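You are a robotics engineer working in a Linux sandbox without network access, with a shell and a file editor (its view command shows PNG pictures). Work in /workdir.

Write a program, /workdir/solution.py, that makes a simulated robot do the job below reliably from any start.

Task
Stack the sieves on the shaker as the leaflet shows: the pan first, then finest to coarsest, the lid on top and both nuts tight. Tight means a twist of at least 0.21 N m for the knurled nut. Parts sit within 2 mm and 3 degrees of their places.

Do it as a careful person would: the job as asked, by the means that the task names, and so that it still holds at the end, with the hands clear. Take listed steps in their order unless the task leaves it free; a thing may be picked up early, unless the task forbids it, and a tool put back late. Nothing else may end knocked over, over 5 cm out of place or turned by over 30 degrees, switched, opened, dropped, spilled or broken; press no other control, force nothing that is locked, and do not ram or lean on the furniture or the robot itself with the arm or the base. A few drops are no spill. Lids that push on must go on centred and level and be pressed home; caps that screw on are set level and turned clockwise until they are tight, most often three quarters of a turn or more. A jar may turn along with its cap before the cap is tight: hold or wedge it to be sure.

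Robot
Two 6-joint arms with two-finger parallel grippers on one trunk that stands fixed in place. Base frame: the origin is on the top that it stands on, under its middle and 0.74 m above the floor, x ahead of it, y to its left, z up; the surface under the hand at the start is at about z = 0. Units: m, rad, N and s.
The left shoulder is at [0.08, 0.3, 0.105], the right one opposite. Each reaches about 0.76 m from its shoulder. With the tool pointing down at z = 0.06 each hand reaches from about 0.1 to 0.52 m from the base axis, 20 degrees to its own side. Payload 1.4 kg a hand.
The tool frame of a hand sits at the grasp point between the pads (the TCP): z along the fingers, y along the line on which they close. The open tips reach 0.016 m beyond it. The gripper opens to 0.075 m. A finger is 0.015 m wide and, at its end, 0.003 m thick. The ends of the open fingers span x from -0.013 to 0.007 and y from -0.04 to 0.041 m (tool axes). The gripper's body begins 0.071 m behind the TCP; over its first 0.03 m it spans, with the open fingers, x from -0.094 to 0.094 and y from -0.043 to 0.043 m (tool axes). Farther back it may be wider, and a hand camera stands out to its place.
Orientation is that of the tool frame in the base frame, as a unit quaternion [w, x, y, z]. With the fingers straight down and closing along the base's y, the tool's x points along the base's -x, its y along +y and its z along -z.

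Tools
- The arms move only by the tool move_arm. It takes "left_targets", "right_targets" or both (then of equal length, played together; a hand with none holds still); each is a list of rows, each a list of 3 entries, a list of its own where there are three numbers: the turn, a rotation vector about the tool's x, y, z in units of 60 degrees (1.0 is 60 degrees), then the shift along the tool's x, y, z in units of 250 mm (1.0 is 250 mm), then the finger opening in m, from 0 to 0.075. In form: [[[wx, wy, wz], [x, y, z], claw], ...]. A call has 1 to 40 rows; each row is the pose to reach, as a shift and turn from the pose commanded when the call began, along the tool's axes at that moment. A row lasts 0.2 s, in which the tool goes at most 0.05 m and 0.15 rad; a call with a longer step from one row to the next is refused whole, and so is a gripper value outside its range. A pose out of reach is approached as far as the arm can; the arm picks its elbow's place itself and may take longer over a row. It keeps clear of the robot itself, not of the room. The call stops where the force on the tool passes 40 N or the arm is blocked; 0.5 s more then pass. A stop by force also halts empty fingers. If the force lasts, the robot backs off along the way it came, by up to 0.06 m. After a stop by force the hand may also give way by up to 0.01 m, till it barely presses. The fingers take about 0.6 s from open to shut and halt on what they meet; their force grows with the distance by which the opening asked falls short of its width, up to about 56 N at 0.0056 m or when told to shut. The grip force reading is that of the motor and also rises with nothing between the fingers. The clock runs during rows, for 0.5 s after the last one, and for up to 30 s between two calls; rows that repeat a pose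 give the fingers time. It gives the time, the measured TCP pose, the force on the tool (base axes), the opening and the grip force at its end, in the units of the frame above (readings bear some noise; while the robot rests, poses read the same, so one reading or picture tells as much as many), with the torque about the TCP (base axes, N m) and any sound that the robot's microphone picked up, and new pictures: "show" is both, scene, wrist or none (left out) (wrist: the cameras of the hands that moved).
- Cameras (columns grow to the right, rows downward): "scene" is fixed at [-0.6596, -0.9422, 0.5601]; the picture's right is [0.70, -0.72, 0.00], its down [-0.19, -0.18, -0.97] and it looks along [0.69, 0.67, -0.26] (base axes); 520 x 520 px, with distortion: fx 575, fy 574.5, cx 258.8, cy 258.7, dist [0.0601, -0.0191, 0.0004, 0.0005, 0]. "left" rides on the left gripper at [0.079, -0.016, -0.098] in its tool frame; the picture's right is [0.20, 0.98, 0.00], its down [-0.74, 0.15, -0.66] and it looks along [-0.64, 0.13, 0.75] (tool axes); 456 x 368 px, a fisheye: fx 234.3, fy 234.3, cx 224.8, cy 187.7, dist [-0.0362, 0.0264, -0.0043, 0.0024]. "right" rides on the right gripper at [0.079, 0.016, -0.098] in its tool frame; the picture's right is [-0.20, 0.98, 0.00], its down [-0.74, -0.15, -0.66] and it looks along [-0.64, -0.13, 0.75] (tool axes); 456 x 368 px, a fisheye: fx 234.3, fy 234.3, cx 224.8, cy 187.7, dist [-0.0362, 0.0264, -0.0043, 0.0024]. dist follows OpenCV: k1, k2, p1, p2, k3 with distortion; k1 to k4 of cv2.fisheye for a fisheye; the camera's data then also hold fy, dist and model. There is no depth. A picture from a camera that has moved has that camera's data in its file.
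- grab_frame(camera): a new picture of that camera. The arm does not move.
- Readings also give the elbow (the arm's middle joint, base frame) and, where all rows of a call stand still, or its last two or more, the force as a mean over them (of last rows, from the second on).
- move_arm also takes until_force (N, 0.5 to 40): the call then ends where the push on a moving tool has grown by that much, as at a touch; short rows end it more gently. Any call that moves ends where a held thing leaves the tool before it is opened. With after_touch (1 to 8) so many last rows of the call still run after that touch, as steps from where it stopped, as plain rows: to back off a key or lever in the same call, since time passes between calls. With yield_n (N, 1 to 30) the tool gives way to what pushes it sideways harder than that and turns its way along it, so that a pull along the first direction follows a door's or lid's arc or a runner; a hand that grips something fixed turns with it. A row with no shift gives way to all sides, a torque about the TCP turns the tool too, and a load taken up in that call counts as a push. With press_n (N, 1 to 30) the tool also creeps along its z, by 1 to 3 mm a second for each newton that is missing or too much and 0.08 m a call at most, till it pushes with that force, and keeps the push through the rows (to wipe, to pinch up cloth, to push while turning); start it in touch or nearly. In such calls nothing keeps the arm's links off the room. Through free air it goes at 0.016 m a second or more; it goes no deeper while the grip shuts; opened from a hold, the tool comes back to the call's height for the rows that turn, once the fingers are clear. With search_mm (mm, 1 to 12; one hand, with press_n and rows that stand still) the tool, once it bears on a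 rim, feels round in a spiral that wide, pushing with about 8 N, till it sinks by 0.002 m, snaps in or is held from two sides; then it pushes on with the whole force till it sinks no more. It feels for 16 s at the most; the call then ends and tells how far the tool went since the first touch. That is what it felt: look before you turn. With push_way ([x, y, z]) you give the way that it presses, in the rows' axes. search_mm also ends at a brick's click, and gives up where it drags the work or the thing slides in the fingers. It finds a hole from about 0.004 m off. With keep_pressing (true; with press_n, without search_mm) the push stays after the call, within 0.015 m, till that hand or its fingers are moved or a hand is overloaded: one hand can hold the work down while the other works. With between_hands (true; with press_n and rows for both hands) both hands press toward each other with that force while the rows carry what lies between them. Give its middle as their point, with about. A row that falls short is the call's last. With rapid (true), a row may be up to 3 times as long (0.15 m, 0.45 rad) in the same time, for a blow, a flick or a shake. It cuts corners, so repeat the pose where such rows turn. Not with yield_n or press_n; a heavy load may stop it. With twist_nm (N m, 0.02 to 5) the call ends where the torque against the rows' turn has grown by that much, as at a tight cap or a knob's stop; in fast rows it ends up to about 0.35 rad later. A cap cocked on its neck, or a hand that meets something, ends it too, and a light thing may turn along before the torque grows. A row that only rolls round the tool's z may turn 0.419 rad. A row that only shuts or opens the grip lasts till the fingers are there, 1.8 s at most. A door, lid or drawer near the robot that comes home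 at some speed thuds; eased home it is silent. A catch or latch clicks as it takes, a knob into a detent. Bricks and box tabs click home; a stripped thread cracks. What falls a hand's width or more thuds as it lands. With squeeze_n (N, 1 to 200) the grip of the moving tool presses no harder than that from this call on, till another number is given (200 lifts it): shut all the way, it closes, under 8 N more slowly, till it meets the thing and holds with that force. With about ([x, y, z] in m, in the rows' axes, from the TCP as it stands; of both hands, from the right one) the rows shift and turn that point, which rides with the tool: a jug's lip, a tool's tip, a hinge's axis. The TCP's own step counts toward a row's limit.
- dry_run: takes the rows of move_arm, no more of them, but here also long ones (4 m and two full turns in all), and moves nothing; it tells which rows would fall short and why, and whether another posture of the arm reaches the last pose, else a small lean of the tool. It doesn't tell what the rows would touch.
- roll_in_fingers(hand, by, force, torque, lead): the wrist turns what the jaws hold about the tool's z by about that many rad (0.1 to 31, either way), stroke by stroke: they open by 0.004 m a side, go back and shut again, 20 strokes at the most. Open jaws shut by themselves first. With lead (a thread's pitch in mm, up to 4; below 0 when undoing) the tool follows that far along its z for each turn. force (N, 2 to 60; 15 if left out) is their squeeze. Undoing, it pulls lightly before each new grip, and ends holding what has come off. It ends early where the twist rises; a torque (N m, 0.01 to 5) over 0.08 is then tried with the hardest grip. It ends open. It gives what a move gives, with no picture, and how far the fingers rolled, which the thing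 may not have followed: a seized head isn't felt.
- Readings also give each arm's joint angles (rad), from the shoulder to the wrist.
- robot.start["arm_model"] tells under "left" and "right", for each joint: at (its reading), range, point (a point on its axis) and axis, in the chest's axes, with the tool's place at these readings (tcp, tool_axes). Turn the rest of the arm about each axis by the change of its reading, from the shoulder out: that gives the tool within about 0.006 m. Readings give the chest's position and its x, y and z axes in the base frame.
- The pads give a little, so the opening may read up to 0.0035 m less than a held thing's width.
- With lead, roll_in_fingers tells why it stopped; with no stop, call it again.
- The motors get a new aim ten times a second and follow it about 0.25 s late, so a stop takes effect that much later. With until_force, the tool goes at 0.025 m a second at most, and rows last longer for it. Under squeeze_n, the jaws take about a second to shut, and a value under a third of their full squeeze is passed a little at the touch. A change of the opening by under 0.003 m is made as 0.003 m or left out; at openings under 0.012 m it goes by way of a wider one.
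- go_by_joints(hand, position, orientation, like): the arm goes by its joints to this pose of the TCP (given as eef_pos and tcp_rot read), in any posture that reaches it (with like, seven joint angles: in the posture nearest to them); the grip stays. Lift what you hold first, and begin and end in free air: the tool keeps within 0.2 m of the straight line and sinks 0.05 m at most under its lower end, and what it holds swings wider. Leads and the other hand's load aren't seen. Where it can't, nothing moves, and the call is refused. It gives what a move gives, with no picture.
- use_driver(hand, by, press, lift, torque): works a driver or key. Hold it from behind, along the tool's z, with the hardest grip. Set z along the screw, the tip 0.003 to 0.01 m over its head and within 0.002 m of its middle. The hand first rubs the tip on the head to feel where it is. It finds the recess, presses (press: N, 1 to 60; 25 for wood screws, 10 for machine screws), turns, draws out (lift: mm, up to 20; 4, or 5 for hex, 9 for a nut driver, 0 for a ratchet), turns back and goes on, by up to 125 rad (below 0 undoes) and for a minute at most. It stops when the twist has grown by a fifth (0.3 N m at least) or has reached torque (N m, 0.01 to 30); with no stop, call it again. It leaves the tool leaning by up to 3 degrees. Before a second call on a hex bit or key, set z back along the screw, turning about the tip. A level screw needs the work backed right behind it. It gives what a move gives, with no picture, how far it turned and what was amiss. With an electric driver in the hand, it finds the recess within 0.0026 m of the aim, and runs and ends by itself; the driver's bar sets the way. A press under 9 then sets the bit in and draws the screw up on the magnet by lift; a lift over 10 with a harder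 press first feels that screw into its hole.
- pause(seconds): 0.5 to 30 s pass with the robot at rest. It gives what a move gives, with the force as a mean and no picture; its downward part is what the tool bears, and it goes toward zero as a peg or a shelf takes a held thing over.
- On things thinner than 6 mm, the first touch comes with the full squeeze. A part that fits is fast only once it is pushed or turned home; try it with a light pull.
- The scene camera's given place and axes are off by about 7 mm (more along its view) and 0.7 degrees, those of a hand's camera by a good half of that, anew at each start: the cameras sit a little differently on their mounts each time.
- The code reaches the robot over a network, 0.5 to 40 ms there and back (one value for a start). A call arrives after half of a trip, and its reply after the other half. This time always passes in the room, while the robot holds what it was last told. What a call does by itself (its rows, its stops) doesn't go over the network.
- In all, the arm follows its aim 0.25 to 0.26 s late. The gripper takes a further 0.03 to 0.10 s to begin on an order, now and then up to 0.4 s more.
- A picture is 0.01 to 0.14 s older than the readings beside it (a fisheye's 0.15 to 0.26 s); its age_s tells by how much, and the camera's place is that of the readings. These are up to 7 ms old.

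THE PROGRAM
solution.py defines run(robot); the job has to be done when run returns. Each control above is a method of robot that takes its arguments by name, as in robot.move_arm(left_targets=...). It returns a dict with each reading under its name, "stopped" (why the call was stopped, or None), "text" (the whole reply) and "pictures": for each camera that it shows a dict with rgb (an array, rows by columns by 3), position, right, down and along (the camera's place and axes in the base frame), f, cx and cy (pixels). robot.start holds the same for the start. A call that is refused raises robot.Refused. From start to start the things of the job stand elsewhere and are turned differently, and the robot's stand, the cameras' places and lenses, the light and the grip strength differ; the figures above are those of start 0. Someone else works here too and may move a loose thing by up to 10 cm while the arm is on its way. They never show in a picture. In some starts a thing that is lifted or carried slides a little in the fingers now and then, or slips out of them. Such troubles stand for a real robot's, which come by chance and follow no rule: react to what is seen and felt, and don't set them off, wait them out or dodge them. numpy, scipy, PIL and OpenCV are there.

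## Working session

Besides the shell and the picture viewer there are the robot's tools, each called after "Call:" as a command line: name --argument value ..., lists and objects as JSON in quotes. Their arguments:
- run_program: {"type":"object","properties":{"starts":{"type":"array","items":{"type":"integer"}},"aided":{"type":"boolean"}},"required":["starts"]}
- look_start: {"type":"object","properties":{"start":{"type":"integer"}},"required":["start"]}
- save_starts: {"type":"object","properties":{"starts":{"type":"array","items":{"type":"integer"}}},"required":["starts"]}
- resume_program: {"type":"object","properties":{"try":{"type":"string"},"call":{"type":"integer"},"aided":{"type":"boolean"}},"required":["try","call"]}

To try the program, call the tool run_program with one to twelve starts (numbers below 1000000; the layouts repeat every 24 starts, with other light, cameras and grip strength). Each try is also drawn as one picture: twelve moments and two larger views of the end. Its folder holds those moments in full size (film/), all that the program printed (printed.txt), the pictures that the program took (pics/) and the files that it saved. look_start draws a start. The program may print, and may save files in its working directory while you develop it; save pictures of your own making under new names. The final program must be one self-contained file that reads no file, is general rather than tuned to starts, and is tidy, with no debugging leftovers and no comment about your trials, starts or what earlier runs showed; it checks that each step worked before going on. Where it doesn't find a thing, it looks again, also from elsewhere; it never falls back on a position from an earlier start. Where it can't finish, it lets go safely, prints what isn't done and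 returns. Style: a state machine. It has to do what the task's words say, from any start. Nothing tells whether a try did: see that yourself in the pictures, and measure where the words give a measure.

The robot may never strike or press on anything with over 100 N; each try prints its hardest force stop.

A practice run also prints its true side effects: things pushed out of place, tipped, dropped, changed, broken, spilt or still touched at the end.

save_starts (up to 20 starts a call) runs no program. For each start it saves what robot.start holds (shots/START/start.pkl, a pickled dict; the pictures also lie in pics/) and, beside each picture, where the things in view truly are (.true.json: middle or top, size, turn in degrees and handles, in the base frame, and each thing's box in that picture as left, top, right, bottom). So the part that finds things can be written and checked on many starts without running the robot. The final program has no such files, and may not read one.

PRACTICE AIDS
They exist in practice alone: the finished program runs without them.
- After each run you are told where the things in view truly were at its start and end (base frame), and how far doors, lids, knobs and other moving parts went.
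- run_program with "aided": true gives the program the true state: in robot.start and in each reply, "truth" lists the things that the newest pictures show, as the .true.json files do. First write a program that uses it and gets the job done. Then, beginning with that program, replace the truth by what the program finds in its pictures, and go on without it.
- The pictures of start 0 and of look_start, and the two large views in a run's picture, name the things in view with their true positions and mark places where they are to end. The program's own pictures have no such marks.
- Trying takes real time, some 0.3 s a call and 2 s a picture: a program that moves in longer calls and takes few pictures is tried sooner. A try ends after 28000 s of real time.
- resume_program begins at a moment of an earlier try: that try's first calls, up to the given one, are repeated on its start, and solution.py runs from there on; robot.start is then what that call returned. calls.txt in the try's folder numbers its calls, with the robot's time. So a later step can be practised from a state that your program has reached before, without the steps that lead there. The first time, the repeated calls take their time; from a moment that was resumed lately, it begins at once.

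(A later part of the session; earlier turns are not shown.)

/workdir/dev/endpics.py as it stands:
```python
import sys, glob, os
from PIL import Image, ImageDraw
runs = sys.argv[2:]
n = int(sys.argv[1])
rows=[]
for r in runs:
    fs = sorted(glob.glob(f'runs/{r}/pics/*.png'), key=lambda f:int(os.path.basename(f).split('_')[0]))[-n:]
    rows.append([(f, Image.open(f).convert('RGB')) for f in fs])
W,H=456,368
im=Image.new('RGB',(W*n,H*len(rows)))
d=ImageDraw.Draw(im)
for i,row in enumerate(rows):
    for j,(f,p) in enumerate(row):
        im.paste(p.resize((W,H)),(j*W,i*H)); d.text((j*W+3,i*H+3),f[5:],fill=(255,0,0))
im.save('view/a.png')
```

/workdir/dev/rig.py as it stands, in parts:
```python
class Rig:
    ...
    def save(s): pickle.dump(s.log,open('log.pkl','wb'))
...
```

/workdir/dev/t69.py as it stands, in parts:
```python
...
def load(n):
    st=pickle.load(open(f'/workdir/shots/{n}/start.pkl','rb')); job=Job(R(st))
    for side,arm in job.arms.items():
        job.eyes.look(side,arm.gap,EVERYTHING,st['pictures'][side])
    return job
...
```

Call:
run_program --starts '[132,133,134,135,136,137,138,139,140,141,142,143]'

```text
start 132: the program ran to its end; ended at 1248 s after 493 calls; force stops 0; side effects: none; picture: runs/048_start132/film.png
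truly, at the start (base frame, m): sieve pan middle [0.353, -0.238, 0.017], turned -180.0 degrees; blue sieve middle [0.208, 0.447, 0.017], turned -44.0 degrees; green sieve middle [0.307, 0.014, 0.017], turned 152.0 degrees; yellow sieve middle [0.417, 0.597, 0.017], turned 112.0 degrees; red sieve middle [0.165, 0.609, 0.017], turned -123.0 degrees; black sieve middle [0.374, 0.422, 0.017], turned 73.0 degrees; clamp lid middle [0.494, -0.102, 0.019], turned 8.0 degrees; knurled nut middle [0.227, 0.281, 0.008], turned 108.0 degrees
truly, at the end (base frame, m): sieve pan middle [0.368, 0.21, 0.064], turned -173.0 degrees; blue sieve middle [0.368, 0.21, 0.09], turned -173.0 degrees; green sieve middle [0.368, 0.21, 0.116], turned 154.0 degrees; yellow sieve middle [0.368, 0.209, 0.142], turned 53.0 degrees; red sieve middle [0.369, 0.209, 0.168], turned 63.0 degrees; black sieve middle [0.368, 0.21, 0.194], turned 36.0 degrees; clamp lid middle [0.368, 0.21, 0.224], turned 90.0 degrees; knurled nut middle [0.368, 0.28, 0.234], turned 178.0 degrees; knurled nut middle [0.368, 0.14, 0.234], turned -146.0 degrees
The pan is in its place.
The blue sieve is in its place.
The green sieve is in its place.
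The yellow sieve is in its place.
The red sieve is in its place.
The black sieve is in its place.
Setback in lift: stopped in row 6 (left hand): the held thing left the tool; the commanded pose is now the measured one.
The lid is in its place.
The first nut is in its place.
The second nut is in its place.
The sieves are stacked, and the lid is clamped.

start 133: the program ran to its end; ended at 1260 s after 502 calls; force stops 0; side effects: none; picture: runs/048_start133/film.png
truly, at the start (base frame, m): sieve pan middle [0.325, -0.258, 0.017], turned -109.0 degrees; blue sieve middle [0.269, 0.285, 0.017], turned 167.0 degrees; green sieve middle [0.163, 0.037, 0.017], turned -24.0 degrees; yellow sieve middle [0.393, 0.47, 0.017], turned -156.0 degrees; red sieve middle [0.185, 0.49, 0.017], turned -121.0 degrees; black sieve middle [0.408, 0.324, 0.017], turned 11.0 degrees; clamp lid middle [0.537, -0.159, 0.019], turned 39.0 degrees; knurled nut middle [0.144, 0.212, 0.008], turned -143.0 degrees; knurled nut middle [0.349, -0.05, 0.008], turned -79.0 degrees; leaflet middle [0.671, 0.442, 0.133], turned -90.0 degrees
truly, at the end (base frame, m): sieve pan middle [0.368, 0.11, 0.064], turned -110.0 degrees; blue sieve middle [0.368, 0.11, 0.09], turned 173.0 degrees; green sieve middle [0.368, 0.11, 0.116], turned 39.0 degrees; yellow sieve middle [0.368, 0.109, 0.142], turned 140.0 degrees; red sieve middle [0.368, 0.109, 0.168], turned 76.0 degrees; black sieve middle [0.368, 0.109, 0.194], turned 12.0 degrees; clamp lid middle [0.368, 0.11, 0.224], turned 90.0 degrees; knurled nut middle [0.368, 0.18, 0.235], turned -68.0 degrees
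The pan is in its place.
The blue sieve is in its place.
The green sieve is in its place.
The yellow sieve is in its place.
The red sieve is in its place.
Setback in lift: stopped in row 7 (left hand): the held thing left the tool; the commanded pose is now the measured one.
The black sieve is in its place.
The lid is in its place.
The first nut is in its place.
The second nut is in its place.
The sieves are stacked, and the lid is clamped.

start 134: the program ran to its end; ended at 1159 s after 445 calls; force stops 0; side effects: none; picture: runs/048_start134/film.png
truly, at the start (base frame, m): sieve pan middle [0.349, -0.276, 0.017], turned -36.0 degrees; blue sieve middle [0.199, 0.2, 0.017], turned 84.0 degrees; green sieve middle [0.19, -0.008, 0.017], turned -10.0 degrees; yellow sieve middle [0.408, 0.316, 0.017], turned -150.0 degrees; red sieve middle [0.192, 0.394, 0.017], turned 88.0 degrees; black sieve middle [0.524, 0.046, 0.017], turned 110.0 degrees; clamp lid middle [0.525, -0.301, 0.019], turned -99.0 degrees; knurled nut middle [0.296, -0.164, 0.008], turned 154.0 degrees; knurled nut middle [0.156, 0.103, 0.008], turned -42.0 degrees; leaflet middle [0.652, 0.341, 0.133], turned -92.0 degrees
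truly, at the end (base frame, m): sieve pan middle [0.368, 0.01, 0.064], turned -32.0 degrees; blue sieve middle [0.368, 0.01, 0.09], turned -1.0 degrees; green sieve middle [0.368, 0.01, 0.116], turned 6.0 degrees; yellow sieve middle [0.369, 0.01, 0.142], turned 97.0 degrees; red sieve middle [0.369, 0.01, 0.168], turned -45.0 degrees; black sieve middle [0.368, 0.01, 0.194], turned 102.0 degrees; clamp lid middle [0.368, 0.01, 0.224], turned -90.0 degrees; knurled nut middle [0.368, 0.08, 0.234], turned 41.0 degrees; knurled nut middle [0.368, -0.06, 0.235], turned -102.0 degrees
The pan is in its place.
The blue sieve is in its place.
The green sieve is in its place.
The yellow sieve is in its place.
The red sieve is in its place.
The black sieve is in its place.
The lid is in its place.
The first nut is in its place.
The second nut is in its place.
The sieves are stacked, and the lid is clamped.

start 135: the program ran to its end; ended at 1266 s after 503 calls; force stops 0; side effects: none; picture: runs/048_start135/film.png
truly, at the start (base frame, m): sieve pan middle [0.237, -0.051, 0.017], turned 95.0 degrees; blue sieve middle [0.131, 0.462, 0.017], turned 83.0 degrees; green sieve middle [0.294, 0.113, 0.017], turned 5.0 degrees; yellow sieve middle [0.411, 0.534, 0.017], turned 11.0 degrees; red sieve middle [0.176, 0.621, 0.017], turned -120.0 degrees; black sieve middle [0.529, 0.354, 0.017], turned 180.0 degrees; clamp lid middle [0.459, 0.08, 0.019], turned -101.0 degrees; knurled nut middle [0.175, 0.312, 0.008], turned 168.0 degrees; knurled nut middle [0.21, 0.203, 0.008], turned -179.0 degrees
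truly, at the end (base frame, m): sieve pan middle [0.368, 0.31, 0.064], turned 166.0 degrees; blue sieve middle [0.368, 0.31, 0.09], turned -73.0 degrees; green sieve middle [0.368, 0.311, 0.116], turned 34.0 degrees; yellow sieve middle [0.368, 0.31, 0.142], turned 8.0 degrees; red sieve middle [0.368, 0.31, 0.168], turned -120.0 degrees; black sieve middle [0.368, 0.31, 0.194], turned 92.0 degrees; clamp lid middle [0.368, 0.311, 0.224], turned -90.0 degrees; knurled nut middle [0.368, 0.38, 0.234], turned 113.0 degrees; knurled nut middle [0.368, 0.24, 0.235], turned 169.0 degrees
The pan is in its place.
The blue sieve is in its place.
The green sieve is in its place.
The yellow sieve is in its place.
The red sieve is in its place.
The black sieve is in its place.
The lid is in its place.
The first nut is in its place.
Setback in lift: stopped in row 6 (left hand): the held thing left the tool; the commanded pose is now the measured one.
Setback in carry: stopped in row 8 (left hand): the held thing left the tool; the commanded pose is now the measured one.
The second nut is in its place.
The sieves are stacked, and the lid is clamped.

start 136: the program ran to its end; ended at 1212 s after 473 calls; force stops 0; side effects: none; picture: runs/048_start136/film.png
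truly, at the start (base frame, m): sieve pan middle [0.23, -0.358, 0.017], turned -20.0 degrees; blue sieve middle [0.204, 0.103, 0.017], turned 134.0 degrees; green sieve middle [0.163, -0.161, 0.017], turned -102.0 degrees; yellow sieve middle [0.449, 0.26, 0.017], turned -19.0 degrees; red sieve middle [0.268, 0.285, 0.017], turned -14.0 degrees; black sieve middle [0.481, 0.081, 0.017], turned -14.0 degrees; clamp lid middle [0.495, -0.376, 0.019], turned 139.0 degrees; knurled nut middle [0.493, -0.1, 0.008], turned -122.0 degrees; knurled nut middle [0.339, -0.237, 0.008], turned -119.0 degrees; leaflet middle [0.667, 0.24, 0.133], turned -90.0 degrees
truly, at the end (base frame, m): sieve pan middle [0.368, -0.09, 0.064], turned 118.0 degrees; blue sieve middle [0.368, -0.09, 0.09], turned 79.0 degrees; green sieve middle [0.369, -0.09, 0.116], turned -41.0 degrees; yellow sieve middle [0.369, -0.09, 0.142], turned -90.0 degrees; red sieve middle [0.368, -0.09, 0.168], turned -115.0 degrees; black sieve middle [0.368, -0.09, 0.194], turned -11.0 degrees; clamp lid middle [0.368, -0.091, 0.224], turned -90.0 degrees; knurled nut middle [0.368, -0.02, 0.234], turned -163.0 degrees; knurled nut middle [0.368, -0.16, 0.234], turned 96.0 degrees
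The pan is in its place.
The blue sieve is in its place.
The green sieve is in its place.
The yellow sieve is in its place.
The red sieve is in its place.
The black sieve is in its place.
The lid is in its place.
The second nut is in its place.
The first nut is in its place.
The sieves are stacked, and the lid is clamped.

start 137: the program ran to its end; ended at 1256 s after 492 calls; force stops 0; side effects: none; picture: runs/048_start137/film.png
truly, at the start (base frame, m): sieve pan middle [0.337, -0.008, 0.017], turned 93.0 degrees; blue sieve middle [0.533, 0.254, 0.017], turned 123.0 degrees; green sieve middle [0.142, 0.123, 0.017], turned 9.0 degrees; yellow sieve middle [0.43, 0.489, 0.017], turned -16.0 degrees; red sieve middle [0.273, 0.388, 0.017], turned -106.0 degrees; black sieve middle [0.114, 0.535, 0.017], turned 165.0 degrees; clamp lid middle [0.518, -0.066, 0.019], turned -140.0 degrees; knurled nut middle [0.203, 0.277, 0.008], turned 87.0 degrees; knurled nut middle [0.257, 0.292, 0.008], turned 14.0 degrees; leaflet middle [0.666, 0.556, 0.133], turned -90.0 degrees
truly, at the end (base frame, m): sieve pan middle [0.368, 0.21, 0.064], turned 92.0 degrees; blue sieve middle [0.369, 0.21, 0.09], turned 27.0 degrees; green sieve middle [0.369, 0.21, 0.116], turned 161.0 degrees; yellow sieve middle [0.368, 0.209, 0.142], turned -123.0 degrees; red sieve middle [0.368, 0.209, 0.168], turned -117.0 degrees; black sieve middle [0.368, 0.21, 0.194], turned -14.0 degrees; clamp lid middle [0.368, 0.21, 0.224], turned -90.0 degrees; knurled nut middle [0.368, 0.14, 0.234], turned -99.0 degrees; knurled nut middle [0.368, 0.28, 0.235], turned 18.0 degrees
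The pan is in its place.
The blue sieve is in its place.
The green sieve is in its place.
The yellow sieve is in its place.
The red sieve is in its place.
The black sieve is in its place.
The lid is in its place.
The first nut is in its place.
The second nut is in its place.
The sieves are stacked, and the lid is clamped.

start 138: the program ran to its end; ended at 1259 s after 494 calls; force stops 0; side effects: none; picture: runs/048_start138/film.png
truly, at the start (base frame, m): sieve pan middle [0.285, -0.371, 0.017], turned 101.0 degrees; blue sieve middle [0.231, 0.12, 0.017], turned -10.0 degrees; green sieve middle [0.391, -0.19, 0.017], turned -83.0 degrees; yellow sieve middle [0.444, 0.366, 0.017], turned 51.0 degrees; red sieve middle [0.267, 0.298, 0.017], turned 125.0 degrees; black sieve middle [0.438, 0.199, 0.017], turned -61.0 degrees; clamp lid middle [0.565, -0.179, 0.019], turned -59.0 degrees; knurled nut middle [0.493, 0.042, 0.008], turned -126.0 degrees; knurled nut middle [0.193, -0.111, 0.008], turned 110.0 degrees; leaflet middle [0.642, 0.346, 0.133], turned -91.0 degrees
truly, at the end (base frame, m): sieve pan middle [0.368, 0.01, 0.064], turned -154.0 degrees; blue sieve middle [0.369, 0.011, 0.09], turned -11.0 degrees; green sieve middle [0.368, 0.01, 0.116], turned -85.0 degrees; yellow sieve middle [0.369, 0.009, 0.142], turned 41.0 degrees; red sieve middle [0.369, 0.01, 0.168], turned 10.0 degrees; black sieve middle [0.368, 0.01, 0.194], turned -61.0 degrees; clamp lid middle [0.368, 0.01, 0.224], turned -90.0 degrees; knurled nut middle [0.368, -0.06, 0.234], turned 168.0 degrees
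The pan is in its place.
The blue sieve is in its place.
The green sieve is in its place.
The yellow sieve is in its place.
The red sieve is in its place.
The black sieve is in its place.
The lid is in its place.
The first nut is in its place.
The second nut is in its place.
The sieves are stacked, and the lid is clamped.

start 139: the program ran to its end; ended at 1269 s after 494 calls; force stops 0; side effects: none; picture: runs/048_start139/film.png
truly, at the start (base frame, m): sieve pan middle [0.269, -0.37, 0.017], turned -60.0 degrees; blue sieve middle [0.299, 0.187, 0.017], turned -15.0 degrees; green sieve middle [0.381, -0.2, 0.017], turned -170.0 degrees; yellow sieve middle [0.49, 0.384, 0.017], turned 99.0 degrees; red sieve middle [0.239, 0.422, 0.017], turned 26.0 degrees; black sieve middle [0.489, 0.238, 0.017], turned -91.0 degrees; clamp lid middle [0.581, -0.254, 0.019], turned 35.0 degrees; knurled nut middle [0.172, 0.059, 0.008], turned 160.0 degrees; knurled nut middle [0.143, 0.162, 0.008], turned 78.0 degrees; leaflet middle [0.667, 0.399, 0.133], turned -91.0 degrees
truly, at the end (base frame, m): sieve pan middle [0.368, 0.01, 0.064], turned -20.0 degrees; blue sieve middle [0.367, 0.01, 0.09], turned -12.0 degrees; green sieve middle [0.368, 0.01, 0.116], turned -170.0 degrees; yellow sieve middle [0.368, 0.01, 0.142], turned 74.0 degrees; red sieve middle [0.368, 0.01, 0.168], turned -121.0 degrees; black sieve middle [0.368, 0.01, 0.194], turned -90.0 degrees; clamp lid middle [0.367, 0.01, 0.224], turned 90.0 degrees; knurled nut middle [0.368, -0.06, 0.235], turned 151.0 degrees; knurled nut middle [0.368, 0.08, 0.234], turned 41.0 degrees
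The pan is in its place.
The blue sieve is in its place.
The green sieve is in its place.
The yellow sieve is in its place.
The red sieve is in its place.
The black sieve is in its place.
The lid is in its place.
The first nut is in its place.
The second nut is in its place.
The sieves are stacked, and the lid is clamped.

start 140: the program ran to its end; ended at 1226 s after 486 calls; force stops 0; side effects: none; picture: runs/048_start140/film.png
truly, at the start (base frame, m): sieve pan middle [0.264, -0.26, 0.017], turned 147.0 degrees; blue sieve middle [0.506, 0.114, 0.017], turned -135.0 degrees; green sieve middle [0.272, -0.078, 0.017], turned 13.0 degrees; yellow sieve middle [0.453, 0.493, 0.017], turned -151.0 degrees; red sieve middle [0.169, 0.462, 0.017], turned 33.0 degrees; black sieve middle [0.381, 0.327, 0.017], turned -15.0 degrees; clamp lid middle [0.458, -0.195, 0.019], turned 117.0 degrees; knurled nut middle [0.157, 0.02, 0.008], turned -97.0 degrees; knurled nut middle [0.178, 0.079, 0.008], turned 1.0 degrees; leaflet middle [0.661, 0.432, 0.133], turned -90.0 degrees
truly, at the end (base frame, m): sieve pan middle [0.368, 0.11, 0.064], turned -127.0 degrees; blue sieve middle [0.368, 0.11, 0.09], turned -45.0 degrees; green sieve middle [0.368, 0.109, 0.116], turned 15.0 degrees; yellow sieve middle [0.368, 0.11, 0.142], turned 155.0 degrees; red sieve middle [0.368, 0.11, 0.168], turned -136.0 degrees; black sieve middle [0.368, 0.11, 0.194], turned -15.0 degrees; clamp lid middle [0.368, 0.111, 0.224], turned 90.0 degrees; knurled nut middle [0.368, 0.18, 0.234], turned -110.0 degrees; knurled nut middle [0.368, 0.04, 0.234], turned 62.0 degrees
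The pan is in its place.
The blue sieve is in its place.
The green sieve is in its place.
The yellow sieve is in its place.
The red sieve is in its place.
The black sieve is in its place.
The lid is in its place.
The second nut is in its place.
The first nut is in its place.
The sieves are stacked, and the lid is clamped.

start 141: the program ran to its end; ended at 1179 s after 460 calls; force stops 0; side effects: none; picture: runs/048_start141/film.png
truly, at the start (base frame, m): sieve pan middle [0.165, -0.464, 0.017], turned 70.0 degrees; blue sieve middle [0.157, -0.065, 0.017], turned -162.0 degrees; green sieve middle [0.298, -0.297, 0.017], turned 167.0 degrees; yellow sieve middle [0.39, 0.352, 0.017], turned -54.0 degrees; red sieve middle [0.295, 0.146, 0.017], turned 176.0 degrees; black sieve middle [0.451, 0.074, 0.017], turned 81.0 degrees; clamp lid middle [0.529, -0.267, 0.019], turned -157.0 degrees; knurled nut middle [0.512, -0.03, 0.008], turned -45.0 degrees; knurled nut middle [0.227, -0.2, 0.008], turned -108.0 degrees; leaflet middle [0.631, 0.255, 0.133], turned -88.0 degrees
truly, at the end (base frame, m): green sieve middle [0.368, -0.09, 0.116], turned -126.0 degrees; yellow sieve middle [0.368, -0.09, 0.142], turned 172.0 degrees
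The pan is in its place.
The blue sieve is in its place.
The green sieve is in its place.
The yellow sieve is in its place.
The red sieve is in its place.
The black sieve is in its place.
The lid is in its place.
The first nut is in its place.
The second nut is in its place.
The sieves are stacked, and the lid is clamped.

start 142: the program ran to its end; ended at 1387 s after 542 calls; force stops 0; side effects: none; picture: runs/048_start142/film.png
truly, at the start (base frame, m): sieve pan middle [0.243, -0.232, 0.017], turned -134.0 degrees; blue sieve middle [0.212, 0.239, 0.017], turned -71.0 degrees; green sieve middle [0.186, -0.016, 0.017], turned 95.0 degrees; yellow sieve middle [0.454, 0.468, 0.017], turned -171.0 degrees; red sieve middle [0.21, 0.415, 0.017], turned -31.0 degrees; black sieve middle [0.424, 0.312, 0.017], turned 46.0 degrees; clamp lid middle [0.424, -0.199, 0.019], turned 123.0 degrees; knurled nut middle [0.162, 0.079, 0.008], turned -44.0 degrees; knurled nut middle [0.515, -0.02, 0.008], turned 73.0 degrees; leaflet middle [0.664, 0.419, 0.133], turned -89.0 degrees
truly, at the end (base frame, m): sieve pan middle [0.368, 0.11, 0.064], turned -39.0 degrees; blue sieve middle [0.368, 0.11, 0.09], turned -171.0 degrees; green sieve middle [0.368, 0.11, 0.116], turned -165.0 degrees; yellow sieve middle [0.368, 0.11, 0.142], turned 128.0 degrees; red sieve middle [0.368, 0.11, 0.168], turned 176.0 degrees; black sieve middle [0.368, 0.11, 0.194], turned 49.0 degrees; clamp lid middle [0.367, 0.111, 0.224], turned 90.0 degrees; knurled nut middle [0.368, 0.18, 0.234], turned -48.0 degrees
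The pan is in its place.
The blue sieve is in its place.
Setback in carry: stopped in row 5 (left hand): the held thing left the tool; the commanded pose is now the measured one.
The green sieve is in its place.
The yellow sieve is in its place.
The red sieve is in its place.
Setback in lift: stopped in row 8 (left hand): the held thing left the tool; the commanded pose is now the measured one.
The black sieve is in its place.
Setback in lift: stopped in row 9 (left hand): the arm was blocked; the commanded pose is now the measured one.
The lid is in its place.
The second nut is in its place.
Setback in lift: stopped in row 8 (right hand): the held thing left the tool; the commanded pose is now the measured one.
Setback in take: the fingers missed the first nut.
The first nut is in its place.
The sieves are stacked, and the lid is clamped.

start 143: the program ran to its end; ended at 1221 s after 467 calls; force stops 0; side effects: none; picture: runs/048_start143/film.png
truly, at the start (base frame, m): sieve pan middle [0.291, -0.409, 0.017], turned 144.0 degrees; blue sieve middle [0.197, 0.197, 0.017], turned 19.0 degrees; green sieve middle [0.121, -0.115, 0.017], turned 154.0 degrees; yellow sieve middle [0.475, 0.391, 0.017], turned 100.0 degrees; red sieve middle [0.211, 0.366, 0.017], turned 52.0 degrees; black sieve middle [0.495, 0.089, 0.017], turned -84.0 degrees; clamp lid middle [0.569, -0.167, 0.019], turned 78.0 degrees; knurled nut middle [0.242, -0.141, 0.008], turned -159.0 degrees; knurled nut middle [0.24, -0.088, 0.008], turned 92.0 degrees; leaflet middle [0.67, 0.334, 0.133], turned -89.0 degrees
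truly, at the end (base frame, m): sieve pan middle [0.368, 0.01, 0.064], turned -119.0 degrees; blue sieve middle [0.368, 0.011, 0.09], turned -65.0 degrees; green sieve middle [0.368, 0.01, 0.116], turned -109.0 degrees; yellow sieve middle [0.368, 0.01, 0.142], turned -9.0 degrees; red sieve middle [0.368, 0.011, 0.168], turned -76.0 degrees; black sieve middle [0.367, 0.01, 0.194], turned -104.0 degrees; clamp lid middle [0.367, 0.01, 0.224], turned 90.0 degrees; knurled nut middle [0.368, -0.06, 0.235], turned -177.0 degrees; knurled nut middle [0.368, 0.08, 0.234], turned -68.0 degrees
The pan is in its place.
The blue sieve is in its place.
The green sieve is in its place.
The yellow sieve is in its place.
The red sieve is in its place.
The black sieve is in its place.
The lid is in its place.
The first nut is in its place.
The second nut is in its place.
The sieves are stacked, and the lid is clamped.
```

```bash
cd /workdir
python dev/endpics.py 4 048_start133 048_start138 048_start141 048_start142; ls runs/048_start142/film; grep -n go_by runs/048_start142/calls.txt
```

```text
00_0s.png
01_38s.png
02_91s.png
03_135s.png
04_191s.png
05_335s.png
06_466s.png
07_722s.png
08_847s.png
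09_993s.png
10_1223s.png
11_1387s.png
1:1 5.2 s go_by_joints
2:2 8.6 s go_by_joints
88:88 191.3 s go_by_joints
192:192 468.5 s go_by_joints
231:231 549.9 s go_by_joints
289:289 677.2 s go_by_joints
499:499 1281.9 s go_by_joints
502:502 1286.2 s go_by_joints
525:525 1359.9 s go_by_joints
534:534 1377.3 s go_by_joints
537:537 1380.9 s go_by_joints
```

View /workdir/view/a.png

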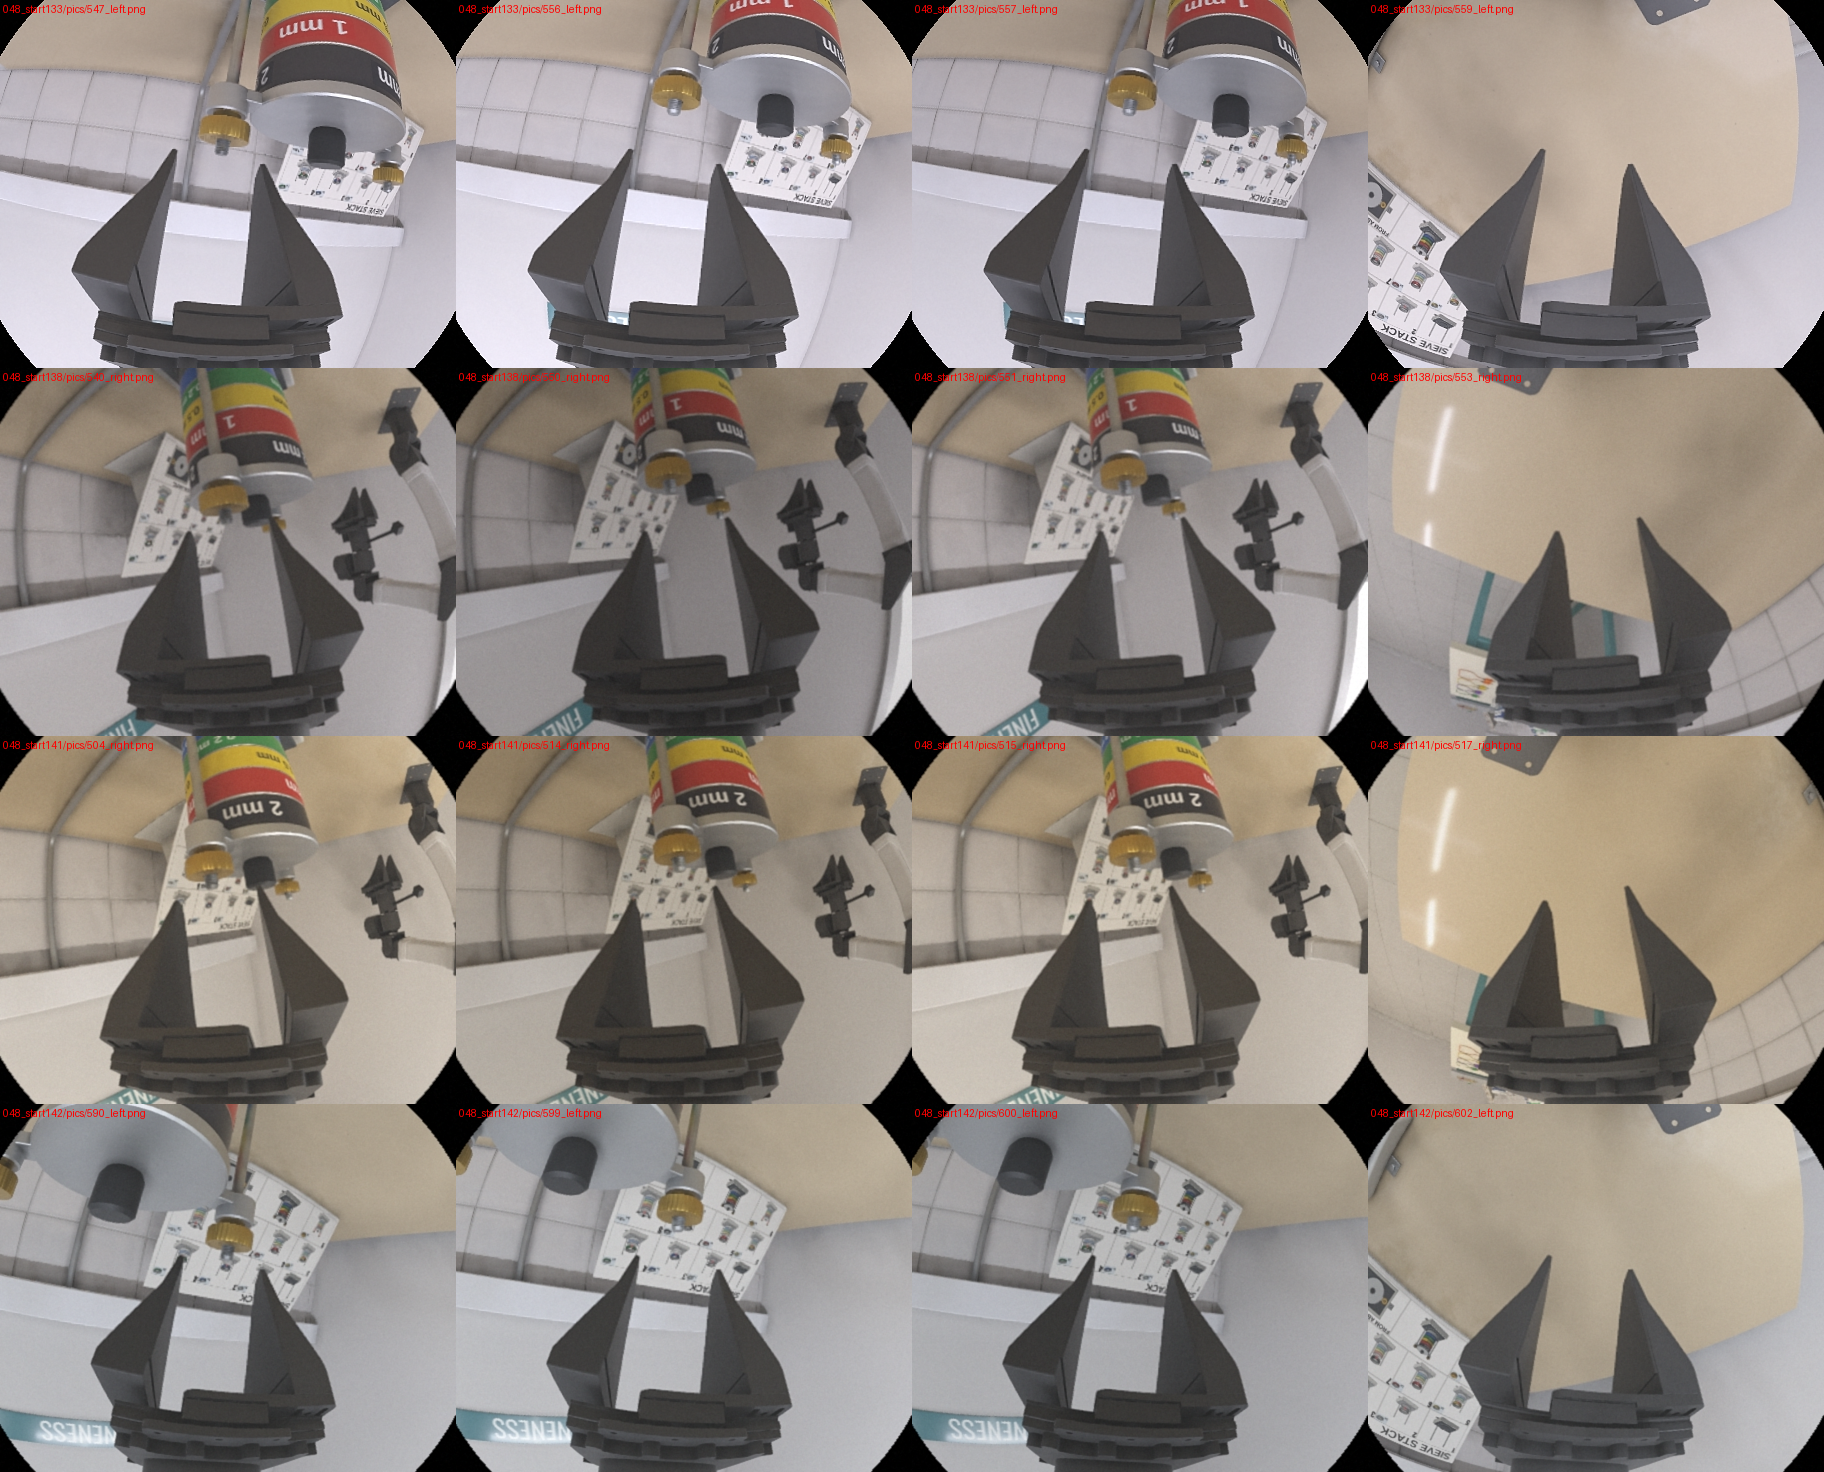

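View /workdir/runs/048_start142/film.png

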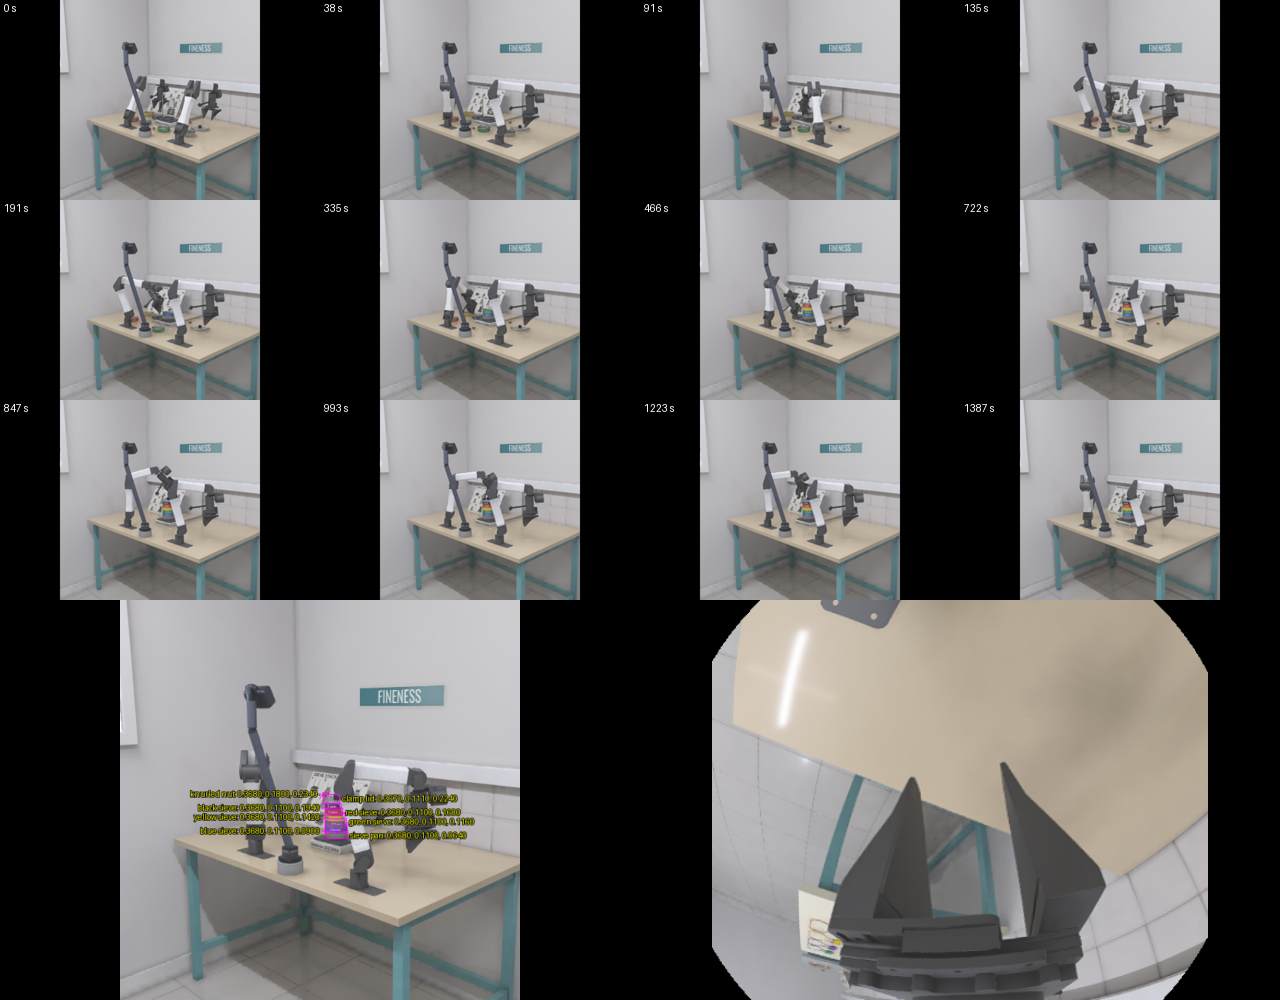

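```bash
cd /workdir && sed -n 220,240p runs/048_start142/calls.txt; python - <<'E'
import glob,os,json
from PIL import Image,ImageDraw
def pics(r): return sorted(glob.glob(f'runs/{r}/pics/*.png'),key=lambda f:int(os.path.basename(f).split('_')[0]))[3:]
calls=[l.split() for l in open('runs/048_start142/calls.txt')]
grabs=[int(c[0]) for c in calls if c[3]=='grab_frame']
fs=pics('048_start142');print(len(fs),len(grabs))
k=max(i for i,g in enumerate(grabs) if g<231)
sel=fs[k-1:k+3]
for f,g in zip(sel,grabs[k-1:k+3]): 
    j=json.load(open(f[:-4]+'.json'));print(f,g,j['position'],j['along'])
for r in ('048_start142','042_start123','042_start124'): sel+=[pics(r)[i] for i in (-8,-7,-6,-5)]
im=Image.new('RGB',(456*4,368*4));d=ImageDraw.Draw(im)
for i,f in enumerate(sel):
    im.paste(Image.open(f).convert('RGB').resize((456,368)),(456*(i%4),368*(i//4)));d.text((456*(i%4)+3,368*(i//4)+3),f[5:],fill=(255,0,0))
im.save('view/a.png')
E
grep -l "blocked" runs/*/printed.txt
```

```text
220 525.8 s move_arm
221 527.5 s move_arm
222 527.5 s grab_frame
223 533.2 s move_arm
224 533.2 s grab_frame
225 535.6 s move_arm
226 540.1 s move_arm
227 540.1 s grab_frame
228 545.0 s move_arm
229 546.4 s move_arm
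230 549.2 s move_arm
231 549.9 s go_by_joints
232 551.7 s move_arm
233 551.7 s grab_frame
234 556.9 s move_arm
235 556.9 s grab_frame
236 559.1 s move_arm
237 563.6 s move_arm
238 565.9 s move_arm
239 565.9 s grab_frame
240 568.1 s move_arm
142 142
runs/048_start142/pics/266_left.png 224 [0.303, -0.1345, 0.119] [0.8299, -0.5565, 0.0393]
runs/048_start142/pics/269_left.png 227 [0.3031, -0.1353, 0.0669] [0.8291, -0.5582, 0.0296]
runs/048_start142/pics/276_left.png 233 [0.3001, -0.1286, 0.1307] [0.8325, -0.5537, -0.0148]
runs/048_start142/pics/278_left.png 235 [0.2657, 0.2273, 0.3118] [0.4085, -0.9126, 0.0168]
runs/021_start15/printed.txt
runs/027_start70/printed.txt
runs/035_start94/printed.txt
runs/040_start118/printed.txt
runs/048_start142/printed.txt
```

View /workdir/view/a.png

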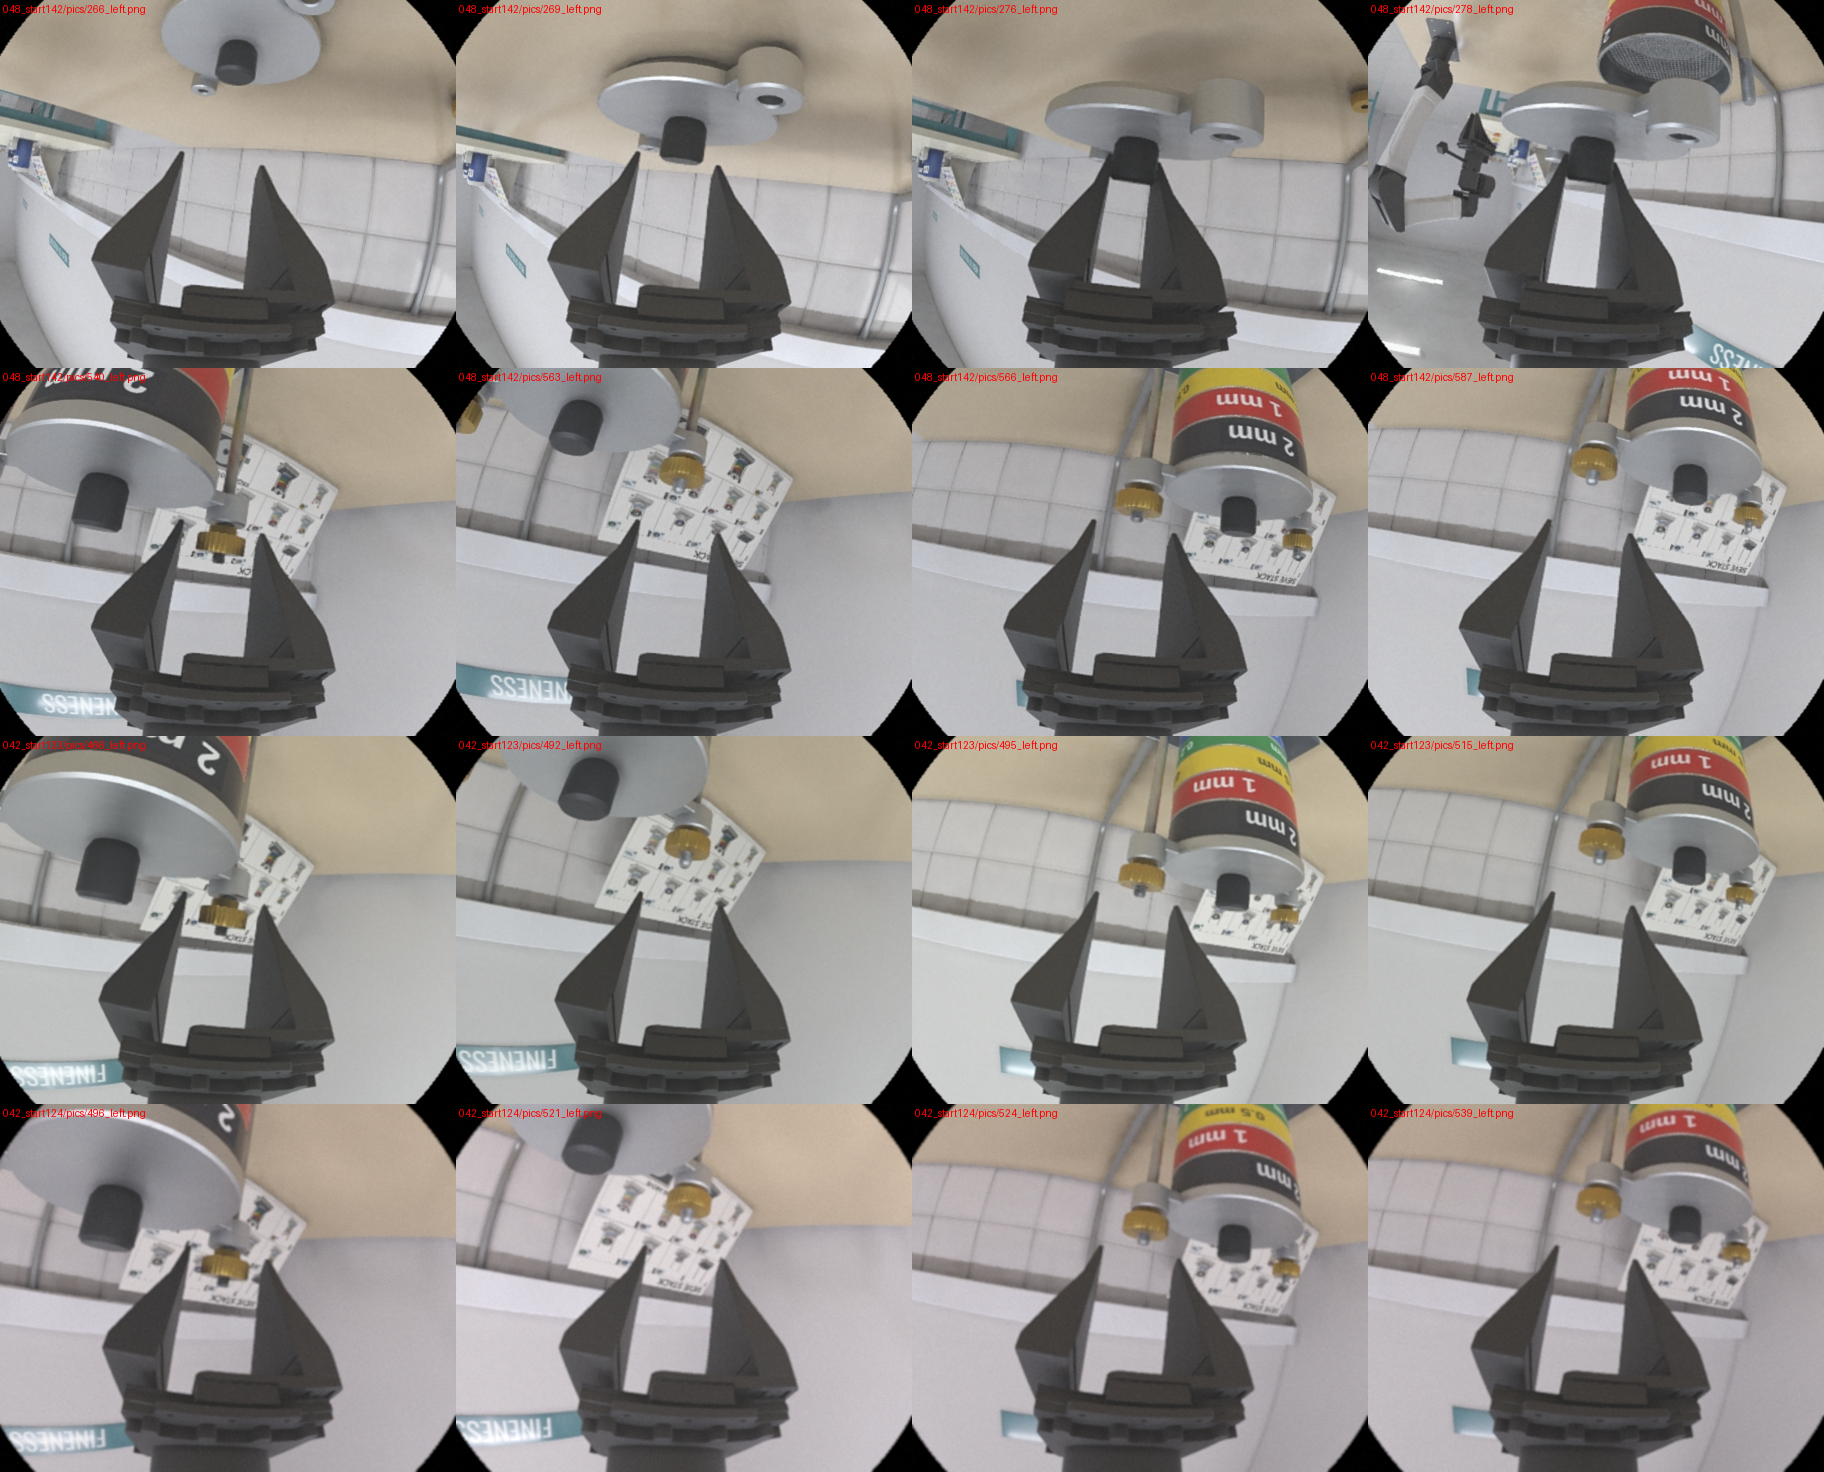

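```bash
cd /workdir && cmp solution.py dev/final_c.py && echo SAME && python3 -m py_compile solution.py && echo COMPILES && wc -l solution.py && grep -nE "open\(|truth|pickle|imwrite|\.save\(|np\.load|TODO|debug|start [0-9]+" solution.py; sed -n 1,40p solution.py
```

```text
SAME
COMPILES
2288 solution.py
"""Stack the test sieves on their shaker, put the lid on and tighten both nuts.

The hand cameras fit edge models of the things; one Kalman filter keeps their
poses together with the errors of both arms. A state machine (class Job) finds,
takes, carries and seats one part after the other and checks every step.
"""
from contextlib import suppress
from dataclasses import dataclass, replace
from functools import cached_property

import cv2
import numpy as np
from scipy.spatial.transform import Rotation

# ------------------------------------------------------------------ the things (m)

RINGS = ['pan', 'blue sieve', 'green sieve', 'yellow sieve', 'red sieve', 'black sieve']
NUTS = ['first nut', 'second nut']
PARTS = RINGS + ['lid'] + NUTS
UNNAMED = [f'ring {k + 1}' for k in range(len(RINGS))]  # rings whose colour has not been seen yet

RING_R, RING_H, RING_SKIRT = 0.0519, 0.034, 0.008
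LID_R, LID_SKIRT, LID_TOP, KNOB_R, KNOB_TOP = 0.054, 0.006, 0.014, 0.0127, 0.038
BUSH_R, BUSH_TOP = 0.0118, 0.022
NUT_R, NUT_H, COLLAR_R, COLLAR_H = 0.0135, 0.015, 0.008, 0.005
PLATE_X, PLATE_Y, PLATE_FOOT, PLATE_TOP = 0.0608, 0.084, 0.0344, 0.045
SHAKER_BOXES = np.array([(PLATE_X, PLATE_Y, PLATE_TOP), (0.073, 0.095, 0.03)])  # a top corner of its plate and its foot
PAN_SEAT, RING_PITCH, LID_SEAT = 0.047, 0.026, 0.205
ROD_Y, ROD_R, ROD_TOP = 0.070, 0.0037, 0.2496
THREAD_START, THREAD_PITCH = 0.2345, 0.00125  # the first is the height of a nut's underside where the thread takes it

# ------------------------------------------------------------------ poses

X, Y, Z = 0, 1, 2
UP = np.array([0.0, 0.0, 1.0])


def turn(axis, angle):
    """Rotation(s) about a coordinate axis as 4x4 matrices."""
    angle = np.asarray(angle, float)
```

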